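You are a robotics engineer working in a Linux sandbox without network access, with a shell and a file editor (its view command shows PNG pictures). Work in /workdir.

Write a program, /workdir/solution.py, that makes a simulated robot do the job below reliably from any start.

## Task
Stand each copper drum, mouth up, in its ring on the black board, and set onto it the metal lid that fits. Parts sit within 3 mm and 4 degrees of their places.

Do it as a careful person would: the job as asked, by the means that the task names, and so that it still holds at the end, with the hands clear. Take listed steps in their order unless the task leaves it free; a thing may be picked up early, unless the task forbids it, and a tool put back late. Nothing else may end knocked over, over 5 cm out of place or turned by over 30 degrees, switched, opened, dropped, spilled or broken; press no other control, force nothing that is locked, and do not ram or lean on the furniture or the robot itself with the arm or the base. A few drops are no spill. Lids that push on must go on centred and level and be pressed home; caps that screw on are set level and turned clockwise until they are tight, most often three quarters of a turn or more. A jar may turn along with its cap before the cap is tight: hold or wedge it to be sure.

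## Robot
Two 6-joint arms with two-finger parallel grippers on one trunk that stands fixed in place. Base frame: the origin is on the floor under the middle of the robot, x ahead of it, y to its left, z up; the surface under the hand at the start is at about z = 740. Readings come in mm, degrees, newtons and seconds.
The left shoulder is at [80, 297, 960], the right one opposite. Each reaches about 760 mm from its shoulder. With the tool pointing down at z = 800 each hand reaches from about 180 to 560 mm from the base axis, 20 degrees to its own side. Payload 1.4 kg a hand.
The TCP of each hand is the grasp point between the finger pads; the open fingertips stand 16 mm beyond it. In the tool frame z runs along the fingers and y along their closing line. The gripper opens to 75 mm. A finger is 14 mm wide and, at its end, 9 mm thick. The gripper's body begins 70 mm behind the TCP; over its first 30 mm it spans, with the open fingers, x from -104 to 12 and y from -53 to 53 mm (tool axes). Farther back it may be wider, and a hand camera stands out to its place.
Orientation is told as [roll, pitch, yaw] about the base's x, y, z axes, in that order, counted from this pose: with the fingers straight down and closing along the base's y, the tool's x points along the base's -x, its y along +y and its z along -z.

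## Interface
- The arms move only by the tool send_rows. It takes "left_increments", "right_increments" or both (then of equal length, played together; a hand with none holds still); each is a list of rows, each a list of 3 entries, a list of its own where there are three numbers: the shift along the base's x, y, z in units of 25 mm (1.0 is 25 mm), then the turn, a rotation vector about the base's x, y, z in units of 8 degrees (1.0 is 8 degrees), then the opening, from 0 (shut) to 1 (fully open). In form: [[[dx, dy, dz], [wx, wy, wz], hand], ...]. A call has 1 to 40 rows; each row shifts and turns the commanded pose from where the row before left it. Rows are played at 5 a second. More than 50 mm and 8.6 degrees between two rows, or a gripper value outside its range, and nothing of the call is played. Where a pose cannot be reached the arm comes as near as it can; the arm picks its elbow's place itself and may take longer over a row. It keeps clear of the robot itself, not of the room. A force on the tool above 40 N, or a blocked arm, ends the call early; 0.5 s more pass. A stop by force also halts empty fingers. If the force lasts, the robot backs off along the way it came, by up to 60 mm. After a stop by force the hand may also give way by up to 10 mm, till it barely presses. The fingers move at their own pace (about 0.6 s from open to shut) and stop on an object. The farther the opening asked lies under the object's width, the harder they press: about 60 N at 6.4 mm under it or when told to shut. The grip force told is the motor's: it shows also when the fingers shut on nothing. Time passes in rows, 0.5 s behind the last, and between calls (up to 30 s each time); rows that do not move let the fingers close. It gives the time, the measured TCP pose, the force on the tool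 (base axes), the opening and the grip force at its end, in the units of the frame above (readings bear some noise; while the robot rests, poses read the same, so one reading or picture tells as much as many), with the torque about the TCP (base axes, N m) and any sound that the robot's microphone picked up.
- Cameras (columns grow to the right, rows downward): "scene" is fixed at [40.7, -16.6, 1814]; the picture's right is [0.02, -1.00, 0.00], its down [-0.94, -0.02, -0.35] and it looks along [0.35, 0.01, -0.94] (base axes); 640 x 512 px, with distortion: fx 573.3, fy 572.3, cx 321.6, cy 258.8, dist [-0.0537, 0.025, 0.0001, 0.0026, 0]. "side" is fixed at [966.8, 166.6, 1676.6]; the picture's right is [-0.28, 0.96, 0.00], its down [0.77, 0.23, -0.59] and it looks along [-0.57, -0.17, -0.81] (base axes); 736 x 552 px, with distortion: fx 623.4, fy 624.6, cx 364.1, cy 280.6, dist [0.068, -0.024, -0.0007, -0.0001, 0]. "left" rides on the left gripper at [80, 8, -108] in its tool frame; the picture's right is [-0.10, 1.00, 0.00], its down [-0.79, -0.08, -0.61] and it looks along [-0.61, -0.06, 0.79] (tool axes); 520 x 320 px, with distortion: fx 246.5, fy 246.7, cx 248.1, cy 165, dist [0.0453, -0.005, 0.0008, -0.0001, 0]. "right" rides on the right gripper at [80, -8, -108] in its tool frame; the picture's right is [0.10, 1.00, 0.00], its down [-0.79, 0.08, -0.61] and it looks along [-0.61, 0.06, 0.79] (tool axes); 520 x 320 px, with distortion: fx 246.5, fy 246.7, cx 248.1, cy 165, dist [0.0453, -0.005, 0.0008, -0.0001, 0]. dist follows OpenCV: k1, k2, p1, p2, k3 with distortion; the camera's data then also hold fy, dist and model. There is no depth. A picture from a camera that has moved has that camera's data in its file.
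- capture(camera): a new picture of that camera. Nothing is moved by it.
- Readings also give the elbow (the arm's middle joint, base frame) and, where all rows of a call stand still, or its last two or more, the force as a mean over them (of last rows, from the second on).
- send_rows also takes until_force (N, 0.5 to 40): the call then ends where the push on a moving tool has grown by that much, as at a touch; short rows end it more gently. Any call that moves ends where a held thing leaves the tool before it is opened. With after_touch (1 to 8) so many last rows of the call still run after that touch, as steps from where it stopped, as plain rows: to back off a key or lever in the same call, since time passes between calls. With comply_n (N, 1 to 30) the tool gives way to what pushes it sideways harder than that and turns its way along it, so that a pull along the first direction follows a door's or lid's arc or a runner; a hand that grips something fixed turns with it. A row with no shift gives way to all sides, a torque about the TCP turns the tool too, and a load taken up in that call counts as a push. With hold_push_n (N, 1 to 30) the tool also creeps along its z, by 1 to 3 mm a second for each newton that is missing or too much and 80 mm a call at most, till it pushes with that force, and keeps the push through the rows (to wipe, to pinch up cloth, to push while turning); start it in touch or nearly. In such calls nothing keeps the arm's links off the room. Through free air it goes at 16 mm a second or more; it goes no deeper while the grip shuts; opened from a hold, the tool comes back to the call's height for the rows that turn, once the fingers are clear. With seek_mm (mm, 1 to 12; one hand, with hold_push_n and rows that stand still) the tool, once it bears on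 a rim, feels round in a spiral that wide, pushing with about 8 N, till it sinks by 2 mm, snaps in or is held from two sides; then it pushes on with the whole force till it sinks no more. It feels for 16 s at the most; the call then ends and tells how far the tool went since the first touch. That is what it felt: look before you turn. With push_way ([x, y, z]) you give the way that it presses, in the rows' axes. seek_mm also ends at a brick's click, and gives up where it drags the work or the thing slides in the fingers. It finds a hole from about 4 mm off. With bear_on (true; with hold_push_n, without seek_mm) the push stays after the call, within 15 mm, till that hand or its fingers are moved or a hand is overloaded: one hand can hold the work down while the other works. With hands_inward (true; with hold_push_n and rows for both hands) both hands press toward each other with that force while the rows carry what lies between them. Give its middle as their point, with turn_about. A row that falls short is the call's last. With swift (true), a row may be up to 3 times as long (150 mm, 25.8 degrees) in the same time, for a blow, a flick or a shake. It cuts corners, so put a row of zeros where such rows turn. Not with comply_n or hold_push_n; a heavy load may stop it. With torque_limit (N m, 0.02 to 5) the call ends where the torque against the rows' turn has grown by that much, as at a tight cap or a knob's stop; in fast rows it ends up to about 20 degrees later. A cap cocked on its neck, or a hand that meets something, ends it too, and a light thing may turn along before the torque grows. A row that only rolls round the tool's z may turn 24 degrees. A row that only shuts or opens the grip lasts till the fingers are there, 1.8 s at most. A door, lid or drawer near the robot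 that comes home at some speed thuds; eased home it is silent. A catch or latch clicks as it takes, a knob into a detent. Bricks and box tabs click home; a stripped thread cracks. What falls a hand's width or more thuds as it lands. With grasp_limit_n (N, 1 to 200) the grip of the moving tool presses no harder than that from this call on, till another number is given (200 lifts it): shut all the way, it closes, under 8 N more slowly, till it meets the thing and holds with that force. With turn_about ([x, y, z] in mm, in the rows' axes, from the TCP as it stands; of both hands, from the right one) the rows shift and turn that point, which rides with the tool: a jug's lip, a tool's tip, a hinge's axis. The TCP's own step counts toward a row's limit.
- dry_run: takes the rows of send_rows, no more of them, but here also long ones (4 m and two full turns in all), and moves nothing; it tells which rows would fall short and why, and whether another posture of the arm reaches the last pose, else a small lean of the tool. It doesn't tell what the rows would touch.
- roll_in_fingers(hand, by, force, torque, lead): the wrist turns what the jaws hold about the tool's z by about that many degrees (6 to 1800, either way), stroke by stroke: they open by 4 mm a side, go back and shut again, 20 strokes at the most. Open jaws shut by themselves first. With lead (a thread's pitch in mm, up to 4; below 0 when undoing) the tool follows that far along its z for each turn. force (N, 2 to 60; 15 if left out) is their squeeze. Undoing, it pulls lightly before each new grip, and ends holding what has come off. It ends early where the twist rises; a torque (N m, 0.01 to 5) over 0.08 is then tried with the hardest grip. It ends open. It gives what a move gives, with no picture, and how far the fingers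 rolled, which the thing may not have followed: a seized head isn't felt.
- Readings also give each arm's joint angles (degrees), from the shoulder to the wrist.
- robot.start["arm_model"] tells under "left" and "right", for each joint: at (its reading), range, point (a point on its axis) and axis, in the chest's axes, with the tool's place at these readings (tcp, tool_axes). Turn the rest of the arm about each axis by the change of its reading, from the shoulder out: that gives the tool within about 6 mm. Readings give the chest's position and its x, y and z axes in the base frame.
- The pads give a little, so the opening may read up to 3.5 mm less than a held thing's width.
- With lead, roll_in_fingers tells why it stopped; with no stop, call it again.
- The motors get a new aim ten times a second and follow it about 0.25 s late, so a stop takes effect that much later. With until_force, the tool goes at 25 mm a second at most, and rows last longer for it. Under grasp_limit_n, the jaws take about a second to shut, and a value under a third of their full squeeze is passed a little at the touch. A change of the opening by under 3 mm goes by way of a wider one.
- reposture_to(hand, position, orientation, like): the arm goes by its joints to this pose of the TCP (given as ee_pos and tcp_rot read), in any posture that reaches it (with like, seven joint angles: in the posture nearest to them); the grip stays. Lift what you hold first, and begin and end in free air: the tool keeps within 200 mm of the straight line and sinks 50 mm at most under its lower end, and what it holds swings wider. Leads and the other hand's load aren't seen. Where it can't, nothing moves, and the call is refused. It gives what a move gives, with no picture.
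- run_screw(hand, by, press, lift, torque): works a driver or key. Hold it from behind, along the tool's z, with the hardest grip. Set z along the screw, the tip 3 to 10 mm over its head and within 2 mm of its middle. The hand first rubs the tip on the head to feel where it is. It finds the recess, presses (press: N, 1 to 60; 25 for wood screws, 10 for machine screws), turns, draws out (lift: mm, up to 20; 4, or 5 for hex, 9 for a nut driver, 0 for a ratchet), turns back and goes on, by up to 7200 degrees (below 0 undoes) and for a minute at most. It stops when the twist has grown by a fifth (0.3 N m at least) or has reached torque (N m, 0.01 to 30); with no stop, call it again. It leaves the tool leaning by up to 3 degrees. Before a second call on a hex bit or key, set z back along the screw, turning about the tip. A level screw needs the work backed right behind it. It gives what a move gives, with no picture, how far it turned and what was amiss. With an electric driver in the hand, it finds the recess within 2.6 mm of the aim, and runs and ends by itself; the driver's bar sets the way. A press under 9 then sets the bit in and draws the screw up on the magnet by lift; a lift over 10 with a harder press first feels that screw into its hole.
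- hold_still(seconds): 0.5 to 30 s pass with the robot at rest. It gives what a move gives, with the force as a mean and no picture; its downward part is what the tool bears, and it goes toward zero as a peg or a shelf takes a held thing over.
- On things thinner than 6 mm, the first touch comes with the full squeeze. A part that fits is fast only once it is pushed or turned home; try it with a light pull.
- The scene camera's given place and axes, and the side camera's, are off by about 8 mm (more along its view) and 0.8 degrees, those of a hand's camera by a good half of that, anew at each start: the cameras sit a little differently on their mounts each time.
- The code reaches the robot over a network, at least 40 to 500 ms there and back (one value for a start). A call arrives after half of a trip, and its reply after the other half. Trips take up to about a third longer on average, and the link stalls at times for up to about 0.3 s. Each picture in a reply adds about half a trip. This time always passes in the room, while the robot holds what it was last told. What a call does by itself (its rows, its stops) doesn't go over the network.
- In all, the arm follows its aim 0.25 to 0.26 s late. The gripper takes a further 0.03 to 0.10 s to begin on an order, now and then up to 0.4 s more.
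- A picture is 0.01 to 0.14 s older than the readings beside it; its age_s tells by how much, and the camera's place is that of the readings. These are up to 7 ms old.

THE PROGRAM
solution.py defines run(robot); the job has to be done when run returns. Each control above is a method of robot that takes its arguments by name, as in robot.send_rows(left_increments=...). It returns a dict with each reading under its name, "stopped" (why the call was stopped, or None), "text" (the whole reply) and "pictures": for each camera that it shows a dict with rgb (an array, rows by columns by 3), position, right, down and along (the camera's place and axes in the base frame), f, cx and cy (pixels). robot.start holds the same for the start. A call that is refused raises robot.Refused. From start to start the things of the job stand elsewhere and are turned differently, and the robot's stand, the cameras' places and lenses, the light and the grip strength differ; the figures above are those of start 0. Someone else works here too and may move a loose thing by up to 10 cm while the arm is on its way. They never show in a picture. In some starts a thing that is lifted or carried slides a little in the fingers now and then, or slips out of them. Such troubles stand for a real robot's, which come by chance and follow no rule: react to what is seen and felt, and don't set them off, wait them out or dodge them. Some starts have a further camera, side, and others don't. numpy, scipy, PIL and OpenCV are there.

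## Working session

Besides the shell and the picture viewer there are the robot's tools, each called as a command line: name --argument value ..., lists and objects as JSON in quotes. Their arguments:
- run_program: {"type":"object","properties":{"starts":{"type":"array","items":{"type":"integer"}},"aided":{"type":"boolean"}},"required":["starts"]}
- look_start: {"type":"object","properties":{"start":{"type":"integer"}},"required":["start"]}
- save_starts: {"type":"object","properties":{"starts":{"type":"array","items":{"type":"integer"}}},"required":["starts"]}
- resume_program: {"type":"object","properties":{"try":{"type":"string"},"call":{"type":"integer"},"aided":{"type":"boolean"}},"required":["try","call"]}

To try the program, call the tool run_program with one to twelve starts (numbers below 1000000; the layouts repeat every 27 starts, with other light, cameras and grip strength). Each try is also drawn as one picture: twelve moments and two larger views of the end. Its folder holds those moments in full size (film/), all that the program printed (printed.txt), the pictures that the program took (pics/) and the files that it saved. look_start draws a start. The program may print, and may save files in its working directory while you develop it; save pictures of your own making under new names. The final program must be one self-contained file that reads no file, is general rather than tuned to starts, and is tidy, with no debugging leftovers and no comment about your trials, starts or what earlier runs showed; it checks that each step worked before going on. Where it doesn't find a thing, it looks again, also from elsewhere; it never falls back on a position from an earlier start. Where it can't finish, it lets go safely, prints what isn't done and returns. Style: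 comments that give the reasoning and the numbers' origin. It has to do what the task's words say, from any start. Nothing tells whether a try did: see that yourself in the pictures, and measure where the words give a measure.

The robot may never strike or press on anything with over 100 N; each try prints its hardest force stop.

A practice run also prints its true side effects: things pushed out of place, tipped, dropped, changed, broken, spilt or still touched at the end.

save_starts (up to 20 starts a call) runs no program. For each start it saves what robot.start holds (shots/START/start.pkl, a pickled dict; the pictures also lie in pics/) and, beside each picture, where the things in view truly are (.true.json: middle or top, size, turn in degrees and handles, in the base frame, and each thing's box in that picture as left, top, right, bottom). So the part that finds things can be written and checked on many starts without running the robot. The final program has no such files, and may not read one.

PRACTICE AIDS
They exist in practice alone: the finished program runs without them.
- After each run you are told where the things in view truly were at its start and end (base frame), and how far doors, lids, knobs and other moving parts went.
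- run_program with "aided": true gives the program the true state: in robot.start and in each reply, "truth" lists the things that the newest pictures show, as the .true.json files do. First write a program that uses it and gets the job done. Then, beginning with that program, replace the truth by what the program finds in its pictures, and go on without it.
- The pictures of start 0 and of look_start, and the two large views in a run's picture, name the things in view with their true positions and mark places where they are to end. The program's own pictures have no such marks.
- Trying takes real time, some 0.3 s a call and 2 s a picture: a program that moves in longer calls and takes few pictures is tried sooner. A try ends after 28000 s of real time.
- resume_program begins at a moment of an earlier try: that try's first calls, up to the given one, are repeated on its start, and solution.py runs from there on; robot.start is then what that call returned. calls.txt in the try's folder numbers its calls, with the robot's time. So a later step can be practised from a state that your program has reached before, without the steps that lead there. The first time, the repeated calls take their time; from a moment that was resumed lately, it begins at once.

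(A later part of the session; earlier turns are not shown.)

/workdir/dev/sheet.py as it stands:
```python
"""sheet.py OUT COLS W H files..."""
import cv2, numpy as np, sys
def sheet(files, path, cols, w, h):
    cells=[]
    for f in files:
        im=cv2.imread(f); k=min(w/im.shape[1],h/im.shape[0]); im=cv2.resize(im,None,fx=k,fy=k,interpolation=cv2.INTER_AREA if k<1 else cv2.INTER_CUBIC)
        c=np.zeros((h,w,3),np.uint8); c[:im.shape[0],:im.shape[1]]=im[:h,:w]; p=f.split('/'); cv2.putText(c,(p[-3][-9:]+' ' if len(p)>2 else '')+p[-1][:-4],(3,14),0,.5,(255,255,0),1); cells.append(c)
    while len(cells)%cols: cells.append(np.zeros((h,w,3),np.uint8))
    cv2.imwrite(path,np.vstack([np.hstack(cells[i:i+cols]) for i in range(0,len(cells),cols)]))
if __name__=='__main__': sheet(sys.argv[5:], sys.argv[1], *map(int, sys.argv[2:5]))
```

View /tmp/a.png

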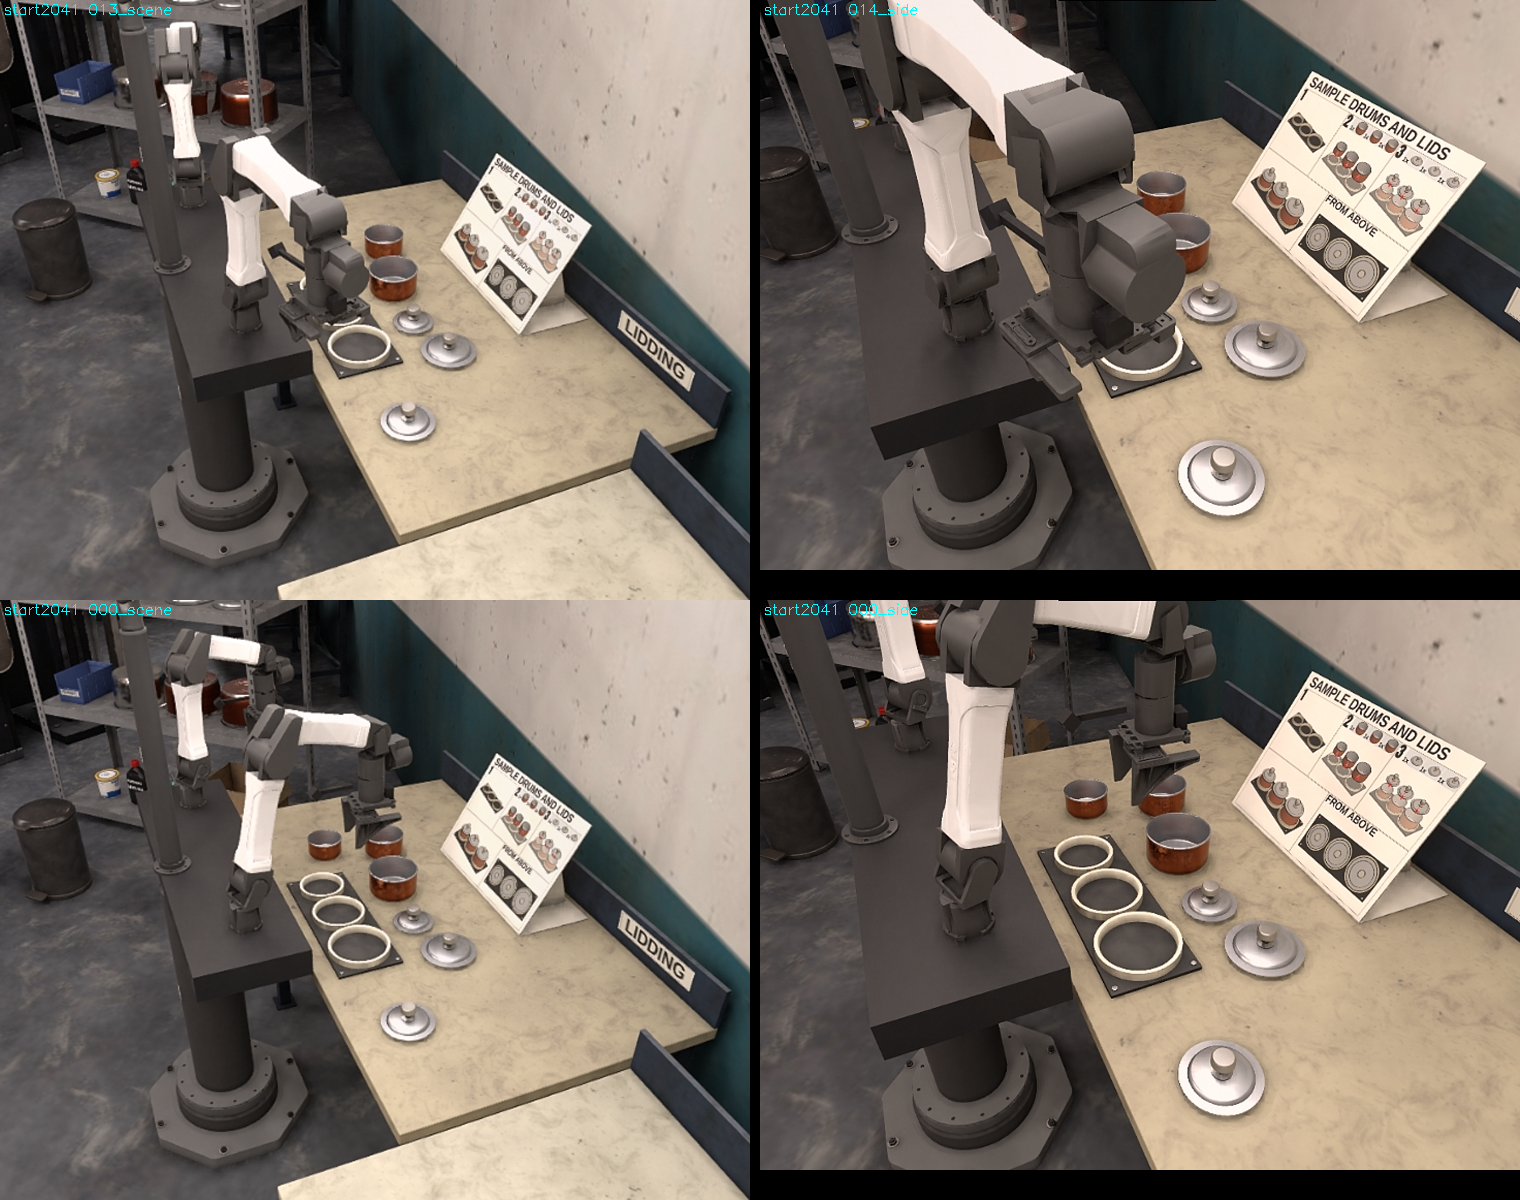

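```bash
cd /workdir; p=runs/021_start2046/pics; q=runs/023_start2046/pics; python3 dev/sheet.py /tmp/a.png 3 520 320 $q/047_right.png $p/047_right.png $p/058_right.png $p/061_right.png $p/064_right.png $p/068_right.png $p/073_right.png $p/076_right.png $p/079_right.png $p/082_right.png $p/084_right.png $p/098_right.png; for n in 014_scene 018_left 032_right 034_right 037_right 039_right 047_right; do echo $n; cat $p/$n.json | cut -c1-150; echo; cat $q/$n.json | cut -c1-150; echo; done
```

```text
014_scene
{"position": [151.6, -511.9, 1813.9], "right": [0.8314, -0.5556, 0.0], "down": [-0.5204, -0.7788, -0.3502], "along": [0.1946, 0.2912, -0.9367], "f": 4

{"position": [151.6, -511.9, 1813.9], "right": [0.8314, -0.5556, 0.0], "down": [-0.5204, -0.7788, -0.3502], "along": [0.1946, 0.2912, -0.9367], "f": 4

018_left
{"position": [206.5, 104.4, 1107.2], "right": [0.5091, 0.8597, -0.04], "down": [0.637, -0.3451, 0.6894], "along": [0.5789, -0.3765, -0.7233], "f": 246

{"position": [206.8, 105.1, 1106.7], "right": [0.5121, 0.8578, -0.0419], "down": [0.6367, -0.3465, 0.689], "along": [0.5765, -0.3796, -0.7236], "f": 2

032_right
{"position": [287.0, -301.4, 1107.3], "right": [-0.5055, 0.8619, -0.04], "down": [0.6153, 0.3926, 0.6836], "along": [0.605, 0.321, -0.7287], "f": 246.

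{"position": [287.1, -301.4, 1107.1], "right": [-0.5077, 0.8605, -0.0405], "down": [0.6155, 0.3952, 0.6819], "along": [0.6028, 0.3213, -0.7303], "f": 

034_right
{"position": [283.9, -204.3, 1080.3], "right": [-0.0973, 0.9952, 0.0097], "down": [0.8516, 0.0782, 0.5185], "along": [0.5152, 0.0587, -0.8551], "f": 2

{"position": [284.3, -204.6, 1080.6], "right": [-0.0989, 0.995, 0.0098], "down": [0.8493, 0.0793, 0.5221], "along": [0.5187, 0.06, -0.8528], "f": 246.

037_right
{"position": [208.7, -216.5, 1018.8], "right": [-0.2586, 0.9658, -0.0151], "down": [0.6204, 0.1781, 0.7637], "along": [0.7404, 0.1881, -0.6453], "f": 

{"position": [207.9, -216.4, 1018.5], "right": [-0.2606, 0.9653, -0.019], "down": [0.6171, 0.1817, 0.7656], "along": [0.7425, 0.1879, -0.643], "f": 24

039_right
{"position": [308.0, -196.1, 1011.4], "right": [0.1628, 0.9867, -0.002], "down": [0.7843, -0.1282, 0.6071], "along": [0.5987, -0.1004, -0.7947], "f": 

{"position": [308.3, -196.2, 1011.3], "right": [0.1603, 0.987, -0.004], "down": [0.7846, -0.125, 0.6073], "along": [0.599, -0.1005, -0.7944], "f": 246

047_right
{"position": [433.3, -152.8, 969.3], "right": [0.4806, 0.8769, 0.0006], "down": [0.6991, -0.3836, 0.6035], "along": [0.5294, -0.2896, -0.7974], "f": 2

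{"position": [433.4, -152.6, 965.7], "right": [0.4831, 0.8756, -0.0007], "down": [0.7013, -0.3864, 0.5991], "along": [0.5243, -0.2899, -0.8006], "f": 
```

View /tmp/a.png

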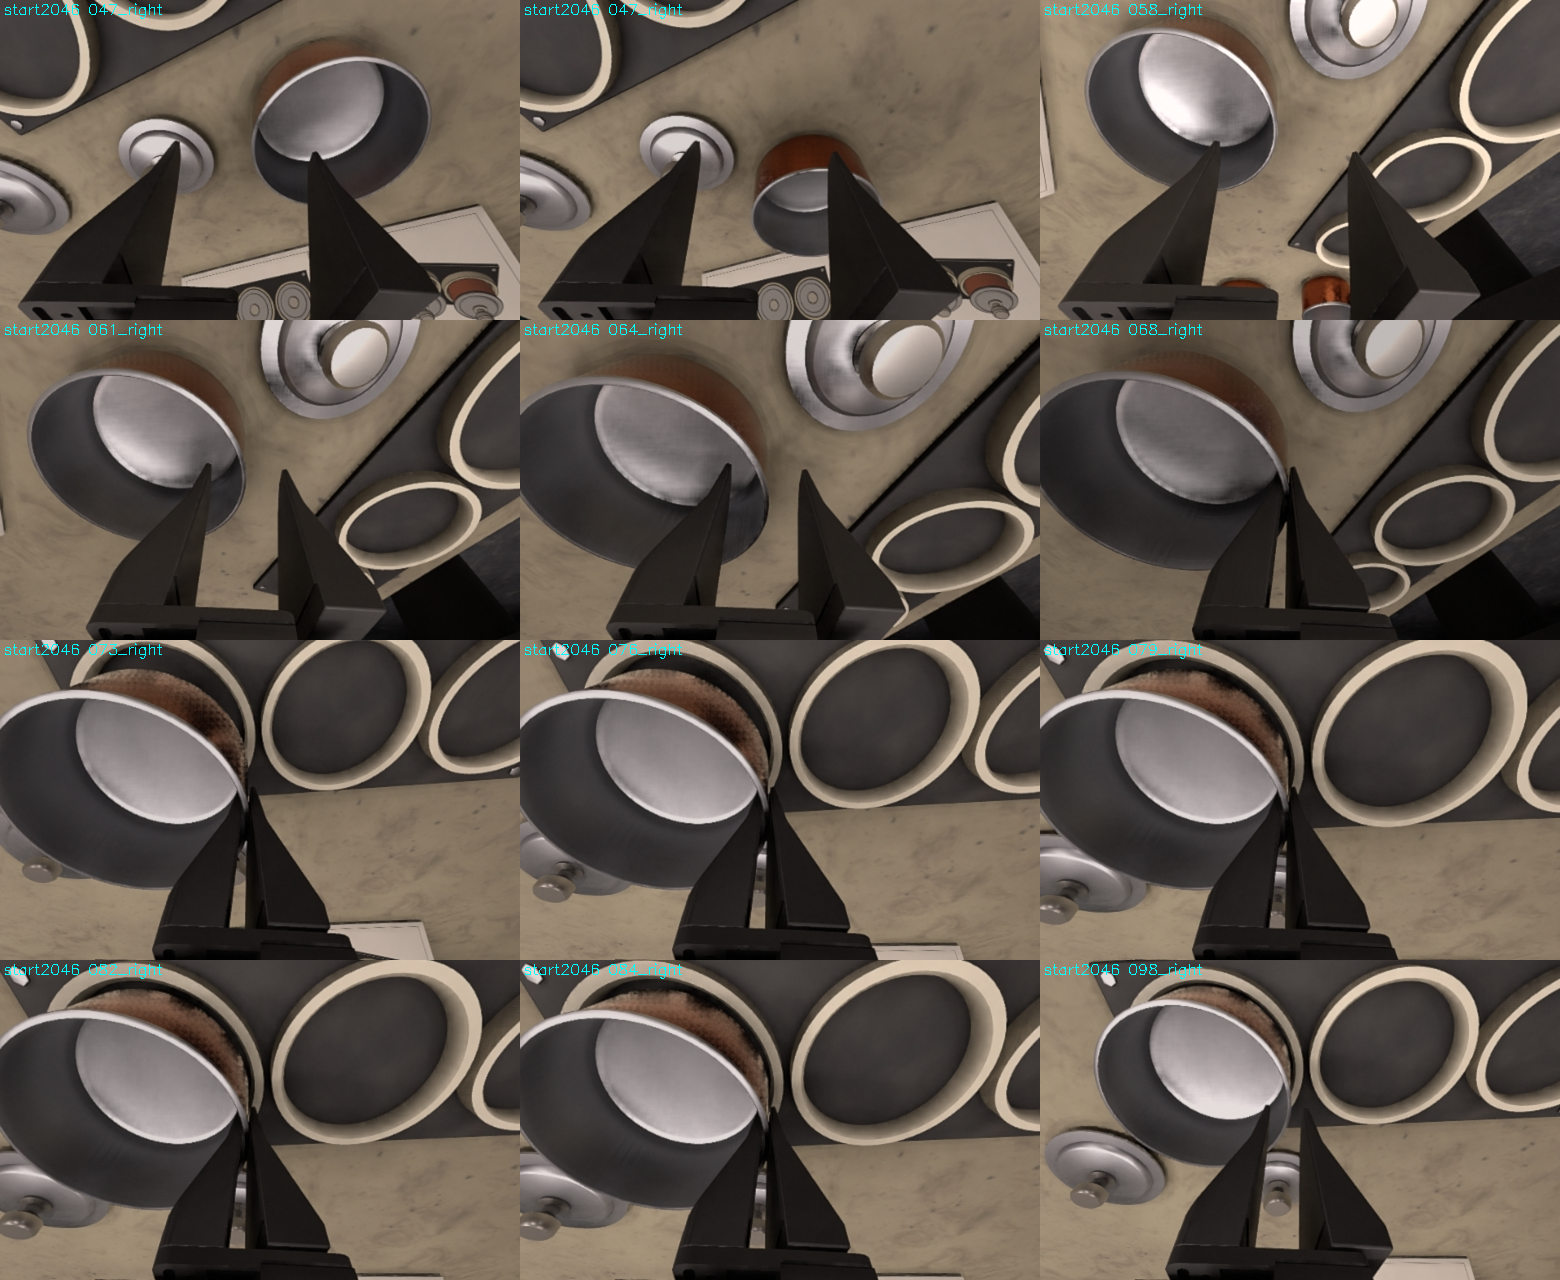

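```bash
cd /workdir; p=runs/021_start2046/pics; ls $p/*.png | xargs -n1 basename | sort -n | sed -n 33,140p | tr '\n' ' '; python3 - <<'E'
import glob, os, cv2, sys, numpy as np
sys.path.insert(0,'dev'); from sheet import sheet
f=sorted(glob.glob('runs/021_start2046/pics/*_scene.png'), key=lambda f:int(os.path.basename(f).split('_')[0]))[3:19]
cells=[]
for x in f:
    im=cv2.imread(x)[60:440,150:530]; cv2.putText(im,os.path.basename(x)[:-4],(3,14),0,.5,(255,255,0),1); cells.append(im)
cv2.imwrite('/tmp/a.png',np.vstack([np.hstack(cells[i:i+4]) for i in range(0,16,4)]))
E
```

```text
098_right.png 103_scene.png 107_left.png 110_left.png 112_left.png 116_left.png 120_left.png 132_scene.png 135_right.png 141_right.png 143_right.png 146_right.png 151_right.png 157_right.png 159_right.png 161_right.png 166_right.png 170_scene.png 173_right.png 176_right.png 179_right.png 182_right.png 190_scene.png 191_side.png 194_left.png 196_left.png 198_left.png 204_right.png 208_scene.png 209_side.png 212_left.png 214_left.png 216_left.png 220_right.png 223_right.png 225_right.png 231_right.png 235_scene.png 236_side.png 239_left.png 241_left.png 243_left.png 247_right.png 249_right.png 251_right.png 257_right.png 259_right.png 261_right.png 264_right.png 267_right.png 284_scene.png 285_side.png 287_left.png 290_left.png 292_left.png 296_right.png 298_right.png 300_right.png 305_right.png 308_right.png 310_right.png 312_right.png 315_right.png 332_scene.png 333_side.png 335_left.png 337_left.png 339_left.png 344_right.png 346_right.png 348_right.png 352_right.png 354_right.png 357_right.png 359_right.png 363_right.png 377_scene.png 378_side.png 380_left.png 382_left.png 384_left.png 389_right.png 391_right.png 393_right.png 397_right.png 399_right.png 402_right.png 405_right.png 408_right.png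 424_scene.png 425_side.png 427_left.png 429_left.png 431_left.png 435_right.png 438_right.png 440_right.png 444_right.png 447_scene.png 448_side.png 450_left.png 452_left.png 454_left.png 458_right.png 460_right.png 463_right.png 467_right.png 470_scene.png 
```

View /tmp/a.png

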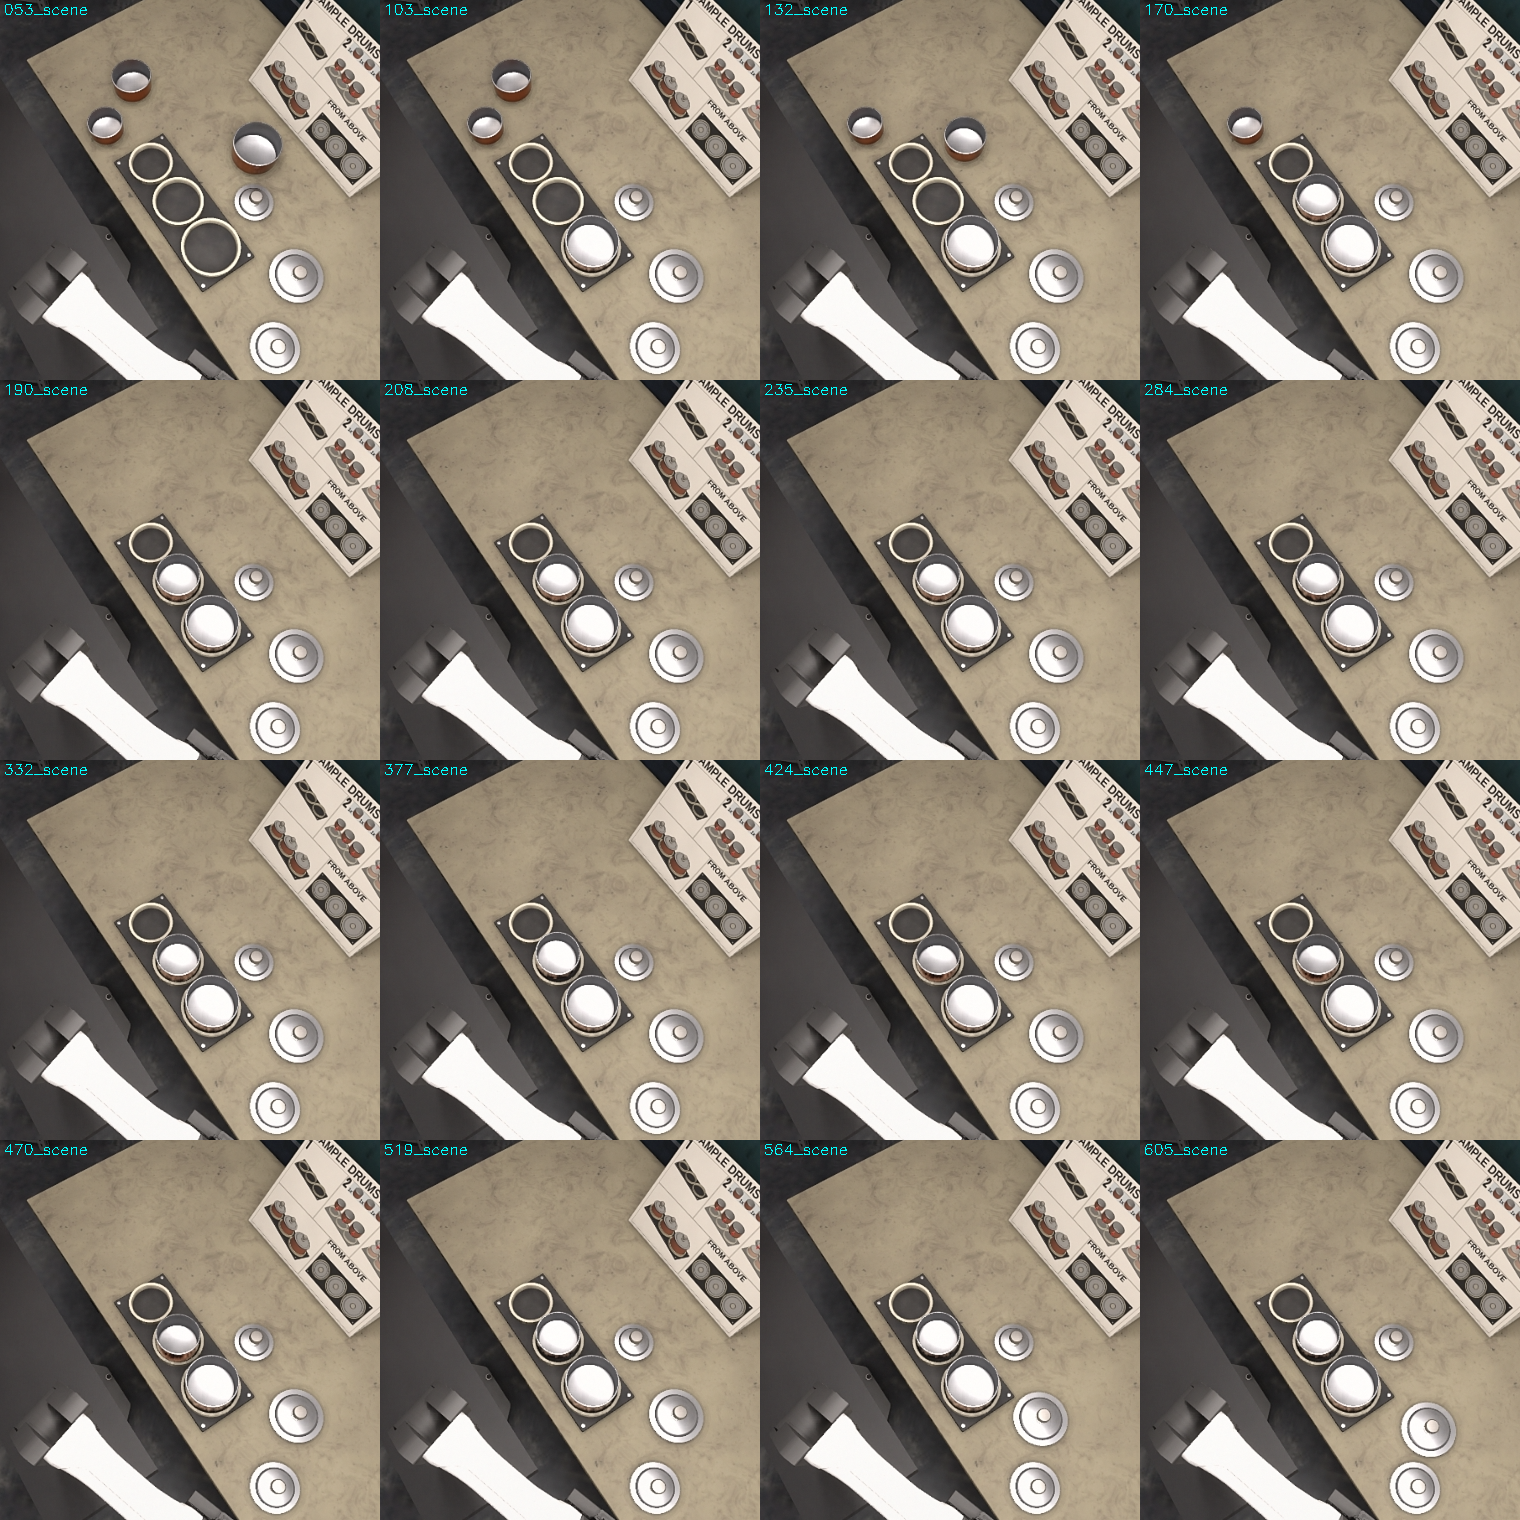

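```bash
cd /workdir; p=runs/021_start2046/pics; python3 dev/sheet.py /tmp/a.png 3 520 400 $p/173_right.png $p/176_right.png $p/179_right.png $p/182_right.png $p/191_side.png $p/190_scene.png; for n in 173 176 179 182; do cat $p/${n}_right.json | cut -c1-170; echo; done; ls runs/021_start2046/film; grep -n . runs/021_start2046/calls.txt | sed -n 128,152p
```

```text
{"position": [260.9, 5.4, 953.3], "right": [-0.946, 0.3239, 0.0058], "down": [0.2625, 0.7557, 0.6], "along": [0.19, 0.5691, -0.7999], "f": 246.5, "cx": 248.1, "cy": 165.0

{"position": [257.9, 8.7, 924.6], "right": [-0.9454, 0.3255, 0.0125], "down": [0.2633, 0.7412, 0.6175], "along": [0.1917, 0.5872, -0.7865], "f": 246.5, "cx": 248.1, "cy":

{"position": [255.2, 11.8, 898.3], "right": [-0.9459, 0.3244, 0.0036], "down": [0.2569, 0.7424, 0.6188], "along": [0.1981, 0.5862, -0.7855], "f": 246.5, "cx": 248.1, "cy"

{"position": [256.1, 12.5, 926.4], "right": [-0.9456, 0.3252, 0.001], "down": [0.2567, 0.7445, 0.6163], "along": [0.1996, 0.5831, -0.7875], "f": 246.5, "cx": 248.1, "cy":

00_0s.png
01_181s.png
02_634s.png
03_907s.png
04_1529s.png
05_2063s.png
06_2543s.png
07_3182s.png
08_3960s.png
09_4211s.png
10_4871s.png
11_5110s.png
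128:128 307.1 s capture
129:129 310.2 s send_rows
130:130 310.7 s capture
131:131 314.7 s send_rows
132:132 315.2 s capture
133:133 317.9 s send_rows
134:134 319.6 s send_rows
135:135 322.1 s send_rows
136:136 322.6 s capture
137:137 325.1 s send_rows
138:138 330.3 s send_rows
139:139 331.4 s reposture_to
140:140 331.9 s capture
141:141 341.3 s send_rows
142:142 343.6 s send_rows
143:143 344.0 s capture
144:144 347.1 s send_rows
145:145 348.9 s send_rows
146:146 349.3 s capture
147:147 351.6 s send_rows
148:148 352.1 s capture
149:149 354.9 s send_rows
150:150 357.1 s send_rows
151:151 357.6 s capture
152:152 360.6 s send_rows
```

View /tmp/a.png

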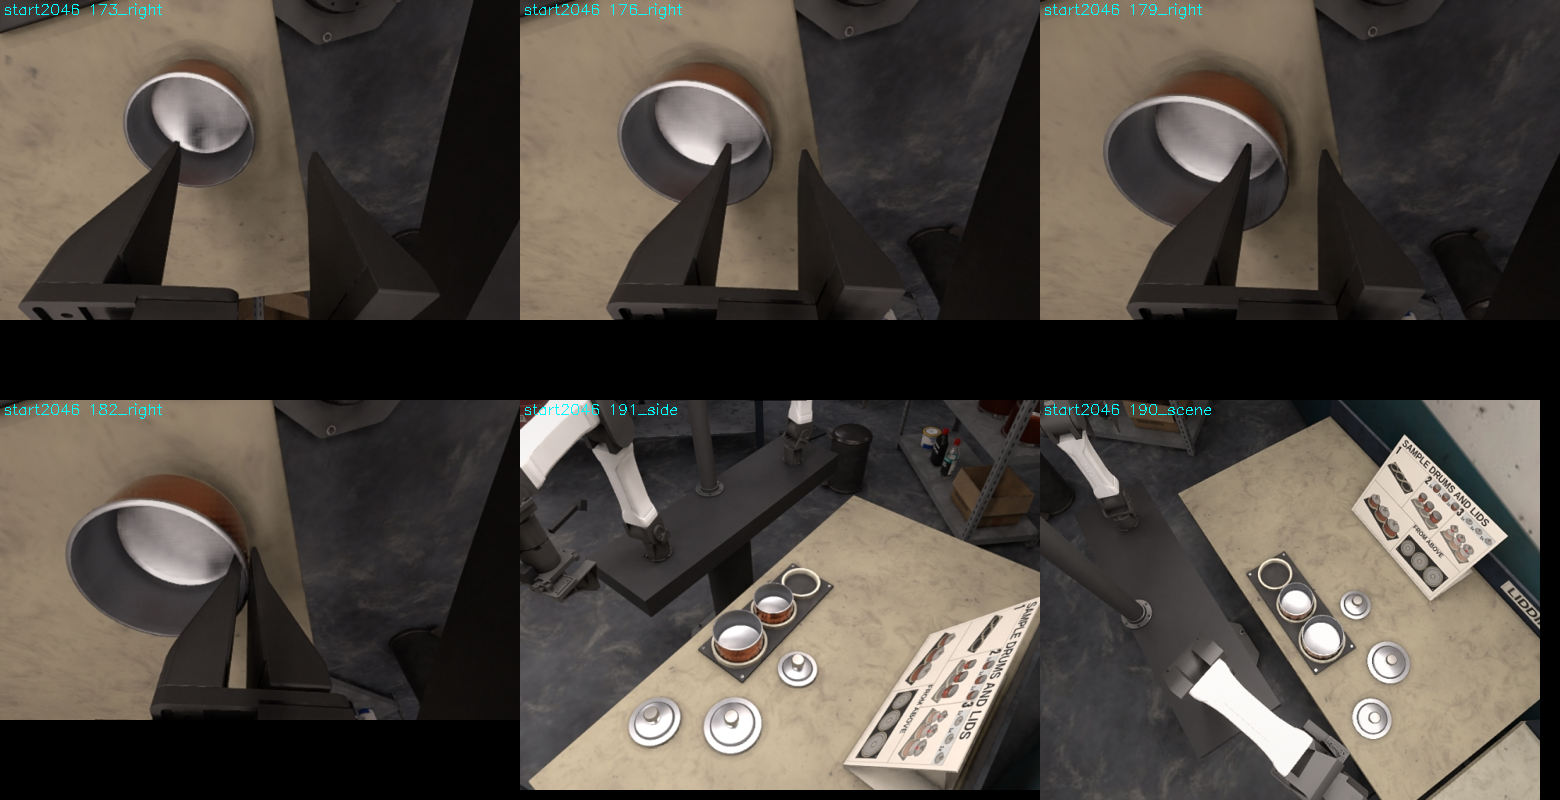

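```bash
cd /workdir; sed -n 149,162p runs/021_start2046/calls.txt; cat dev/slips.py; cat dev/plansim.py | head -60; grep -A14 'PLAN small drum' runs/023_start2046/notes.txt | cut -c1-200 | head -40
```

```text
149 354.9 s send_rows
150 357.1 s send_rows
151 357.6 s capture
152 360.6 s send_rows
153 362.0 s send_rows
154 363.7 s send_rows
155 366.2 s send_rows
156 374.2 s send_rows
157 375.5 s reposture_to
158 375.9 s capture
159 377.8 s capture
160 410.5 s send_rows
161 411.0 s capture
162 415.2 s send_rows
"""slips.py RUN... : for each grip, its time held, and when and where it was lost"""
import sys, pickle, numpy as np
for r in sys.argv[1:]:
    L = pickle.load(open(r + '/log.pkl', 'rb')); hold = {}; o = []
    for i, (k, kw, out) in enumerate(L):
        for s in ('left', 'right'):
            rows = kw.get(s + '_increments')
            if not rows: continue
            w = out[s + '_gripper_width']; p = np.array(out[s + '_ee_pos']); t = out['time_s']
            if s not in hold and rows[0][2] == 0 and w > 1: hold[s] = [t, p, w, i, 0, p]
            elif s in hold:
                h = hold[s]; h[4] += np.linalg.norm(p - h[5]); h[5] = p
                if w < 1 or 'left the tool' in (out.get('stopped') or ''):
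                    o.append(f'LOST({"lid" if h[2] > 20 else "drum"} call {i} after {t - h[0]:.1f}s, {i - h[3]} calls, path {h[4]:.0f} up {p[2] - h[1][2]:.0f} side {np.linalg.norm((p - h[1])[:2]):.0f})'); del hold[s]
                elif rows[-1][2] > 0: o.append(f'{t - h[0]:.0f}s'); del hold[s]
    print(r[5:], ' '.join(o))
"""plansim.py ORDER START... : planning only; exposure of each carry with and without the bow"""
import sys, pickle, json; sys.path.insert(0, '/workdir/dev')
import sol; from sol import *
N = []
sol.note = lambda *a: N.append(a)
order = sys.argv[1]; tot = np.zeros(3)
for s in sys.argv[2:]:
    class R: start = pickle.load(open(f'/workdir/shots/{s}/start.pkl', 'rb'))
    arms = []
    for side in ('left', 'right'):
        a = Arm.__new__(Arm); a.side = side; a.chain = Chain(R.start, side); a.zero = np.zeros(6); arms.append(a)
    sc = Scene(R, arms); T = {}
    for c in ('scene', 'side'): T.update({t['name'].replace(' sample', ''): t['centre'] for t in json.load(open(f'/workdir/shots/{s}/pics/000_{c}.true.json'))['things']})
    for p in sc.parts: p.pose = pose((*T[p.name][:2], TABLE_Z))
    sc.board = shifted(sc.drums[2].pose, np.array([-167.5, -56, 0])); o = f'{s:>2}'
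    for k, ch in enumerate(order):
        p = (sc.drums if k < 3 else sc.lids)['sml'.index(ch)]
        while not p.seated:
            seat = sc.board @ sc.seat(p)
            plan = plan_move(sc, p, p.pose, seat, EASY_LEANS, True) or plan_relay(sc, p, seat)
            if plan is None: o += f' | {p.name} NONE'; break
            a = plan.arm; a.joints = a.chain.solve(a.within_reach(shifted(spun(p.pose, plan.pick_yaw) @ plan.grasp, 30 * UP)))[0]
            ih = inverse(plan.grasp); hover = 25 if plan.end is not seat else 46 if p.is_drum else 33
            goal = a.within_reach(shifted(spun(plan.end, plan.put_yaw), hover * UP) @ plan.grasp)
            plan_carry(sc, a, p, ih, goal); _, w, h, c, c0 = N[-1]; c -= .04 * abs(w)
            o += f' | {ch if k < 3 else ch.upper()}{"" if plan.end is seat else "*"} {a.side[0]} c{plan.cost:.0f} w{w:.0f} {c0[0]:.0f}>{c:.0f}'
            L = apart(p.pose, plan.end); tot += [c0[0] * L / 1000, c * L / 1000, plan.cost]
            p.pose, p.seated = pose(plan.end[:3, 3]), plan.end is seat
    print(o)
print(order, tot / (len(sys.argv) - 2))
[128 p 42] PLAN small drum right [325.9  78.1 740. ] [-8.5 44.5 48. ] lean 0 70.0 10.0 0.2 [369.7 -69.1 748. ] True
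[129 p 42]       mv r [281.2  85.3 905. ] len 642.54 err [-4.5  0.6  6.9  0.9  0.7  0.2] F [-5.1, -10.9, -3.0]
[130 p 42]       mv r [281.2  85.3 848. ] len 64.02 err [-0.7 -3.   7.6 -0.3 -0.2  0.1] F [-0.3, 0.6, 2.1]
[131 p 43]   see small drum 0.82 0.92 134 [-1.5  4.5  3.6  0.7 -0.3 -0. ]
[131 p 43]   miss [  5.7  -3.9 -64.4]
[132 p 43]       mv r [279.3  88.9 819.5] len 37.02 err [-2.9 -1.   3.5  0.   0.5 -0.2] F [1.1, -0.2, 1.7]
[133 p 43]       mv r [279.3  88.9 819.5] len 4.64 err [ 1.8 -1.4  1.6  0.  -0.4  0.1] F [-4.0, -4.9, 1.0]
[134 p 43]       mv r [279.3  88.9 819.5] len 2.75 err [-1.  -0.7  0.1 -0.2  0.3 -0.3] F [-3.1, -7.5, -0.3]
[135 p 44]   see small drum 0.74 0.84 131 [-2.2  0.6  0.4 -0.3  0.3  0. ]
[135 p 44]   miss [  1.6  -1.8 -27.6]
[136 p 44]       mv r [277.5  90.1 792.1] len 27.7 err [-0.5 -4.5  0.1 -0.6 -0.1 -0.2] F [-1.0, -1.2, 1.3]
[137 p 44]       mv r [277.5  90.1 792.1] len 4.55 err [-2.3 -3.8 -1.6 -0.5  0.4  0. ] F [-4.1, -6.5, 0.7]
[138 p 44]       mv r [277.5  90.1 792.1] len 4.75 err [-0.4 -1.4 -3.6 -0.5  0.2  0.2] F [-2.2, -5.5, 0.0]
[139 p 44]       mv r [277.5  90.1 792.1] len 3.87 err [ 0.3  2.   4.7  0.7 -0.2 -0.2] F [1.4, 2.1, -1.9]
[140 p 45]   see small drum 0.68 0.78 130 [-0.7  0.8  1.9 -0.1 -0.  -0. ]
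```

```bash
cd /workdir; ls runs | wc -l; OMP_NUM_THREADS=1 timeout 500 python3 dev/slips.py runs/0{1[0-9],2[0-9]}_* 2>&1 | tail -60
```

```text
85
012_start10 28s 24s 18s 24s 30s 15s 20s 28s 23s
012_start11 16s 20s 20s 35s 15s 20s 26s 17s
012_start12 19s 28s 26s 23s 25s 17s
012_start13 23s 30s 91s 104s 102s LOST(drum call 323 after 8.1s, 4 calls, path 261 up 98 side 166) 41s 27s 22s 28s
012_start14 21s 19s 24s 24s 16s 24s 26s 19s
012_start15 21s 20s LOST(drum call 102 after 5.8s, 3 calls, path 84 up 84 side 4) 21s 24s 27s 19s 31s
012_start16 19s 26s 33s 20s 28s 20s
012_start17 18s 21s 32s 22s 32s 27s 39s 31s 23s
012_start9 18s 19s 19s 28s LOST(lid call 170 after 1.8s, 1 calls, path 38 up 38 side 4) 24s 20s 17s
013_start18 18s 26s 36s 20s 27s 29s
013_start19 18s 26s 21s LOST(lid call 138 after 4.6s, 3 calls, path 106 up 106 side 6) 20s 20s 17s
013_start20 18s 24s 25s 21s 26s 23s
013_start21 19s 17s 20s 30s 21s 20s 19s
013_start22 20s LOST(drum call 70 after 9.0s, 4 calls, path 337 up 104 side 240) 46s 40s 26s LOST(lid call 192 after 5.3s, 3 calls, path 125 up 125 side 1) LOST(lid call 209 after 5.2s, 3 calls, path 130 up 130 side 3) 24s LOST(lid call 253 after 5.1s, 3 calls, path 108 up 108 side 1) 21s
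013_start23 20s 23s 21s 34s 25s 22s 24s
013_start24 17s 22s 32s 32s 19s 23s
013_start25 24s 22s 25s 21s 31s 21s 21s
013_start26 24s 21s 24s 32s 28s 24s 28s
014_start200 21s 21s 8s 29s 8s 31s 16s 23s 23s 20s
014_start201 6s 22s 26s 8s 24s 29s 18s 8s
014_start202 15s 22s 42s 26s 20s 25s
014_start203 18s 18s 28s 7s 19s 14s 26s LOST(lid call 249 after 4.1s, 3 calls, path 124 up 124 side 6) 24s 28s
014_start204 7s 21s 16s 38s LOST(drum call 162 after 1.9s, 1 calls, path 37 up 37 side 2) 33s LOST(lid call 216 after 3.9s, 3 calls, path 33 up 32 side 2) 24s 18s 17s
014_start205 19s LOST(drum call 72 after 1.9s, 1 calls, path 31 up 31 side 3) 10s 27s 29s 7s 20s 22s 8s
015_start210 16s 15s 30s 23s 22s 18s 21s
015_start211 20s 29s 37s 23s 19s 21s
015_start212 19s 18s 29s 20s 31s 19s
015_start213 28s 28s 19s 25s 27s 18s
015_start214 19s 24s 28s 22s 24s 20s
015_start215 14s 19s 23s 19s 18s 27s
016_start216 19s 25s 27s 30s 22s 20s
016_start220 30s 24s 34s 25s 32s 22s 24s
017_start1026 28s 23s 30s 40s 33s 19s
017_start1027 46s 23s 28s 31s 25s 31s
017_start1028 20s 21s 35s 17s 22s 23s 22s
017_start1029 29s 26s 17s 26s 29s 28s
017_start1030 30s 17s 33s 33s 19s 22s 34s
017_start1033 24s 20s 23s 29s 15s LOST(lid call 184 after 2.0s, 1 calls, path 34 up 34 side 2) 19s 31s 29s
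017_start1034 26s 21s 18s 28s 29s 26s
017_start1036 34s 18s 25s 22s 13s 29s 21s 24s
017_start1043 27s 24s 29s 41s 28s 32s 31s 22s
018_start221 40s 30s 23s 24s 22s 21s 20s 17s 19s 38s 17s 23s 27s
018_start226 44s 24s 17s 34s 23s 24s 18s 17s 24s 31s 34s 17s 24s 26s
018_start233 44s 26s 22s 36s 32s 39s LOST(drum call 253 after 4.8s, 3 calls, path 89 up 88 side 3) LOST(lid call 283 after 6.5s, 3 calls, path 93 up 93 side 2) 27s 31s 31s 30s 37s 36s 20s
019_start1031 24s 21s 24s LOST(drum call 121 after 2.0s, 1 calls, path 34 up 34 side 3) 28s 22s 23s LOST(lid call 229 after 3.0s, 1 calls, path 28 up 28 side 0) 19s
019_start1032 27s 28s 22s 25s 22s 22s
019_start1035 35s 17s 24s 23s 21s 10s 22s 16s
019_start1037 36s 21s 21s 19s 12s 16s 26s 20s
019_start1038 23s 28s 25s 27s 19s 18s
019_start1039 25s 31s 28s 28s 20s 28s
019_start1040 LOST(drum call 44 after 5.9s, 3 calls, path 81 up 81 side 5) 22s 25s 26s 21s LOST(lid call 176 after 5.0s, 3 calls, path 81 up 81 side 5) 21s 30s LOST(lid call 252 after 2.8s, 1 calls, path 32 up 32 side 2) 25s LOST(lid call 298 after 10.3s, 4 calls, path 454 up 160 side 301)
019_start1041 27s 18s 24s 19s 20s 19s 18s
019_start1070 32s 20s 23s 24s 23s 24s 19s 22s
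020_start230 42s 18s 20s 29s 20s 36s 20s 18s 23s 20s 24s 20s 24s
020_start231 22s 33s 22s 24s 55s 24s 29s 25s 35s 23s 23s 23s 23s
Traceback (most recent call last):
  File "/workdir/dev/slips.py", line 4, in <module>
    L = pickle.load(open(r + '/log.pkl', 'rb')); hold = {}; o = []
                    ~~~~^^^^^^^^^^^^^^^^^^^^^^
FileNotFoundError: [Errno 2] No such file or directory: 'runs/021_start2040/log.pkl'
```

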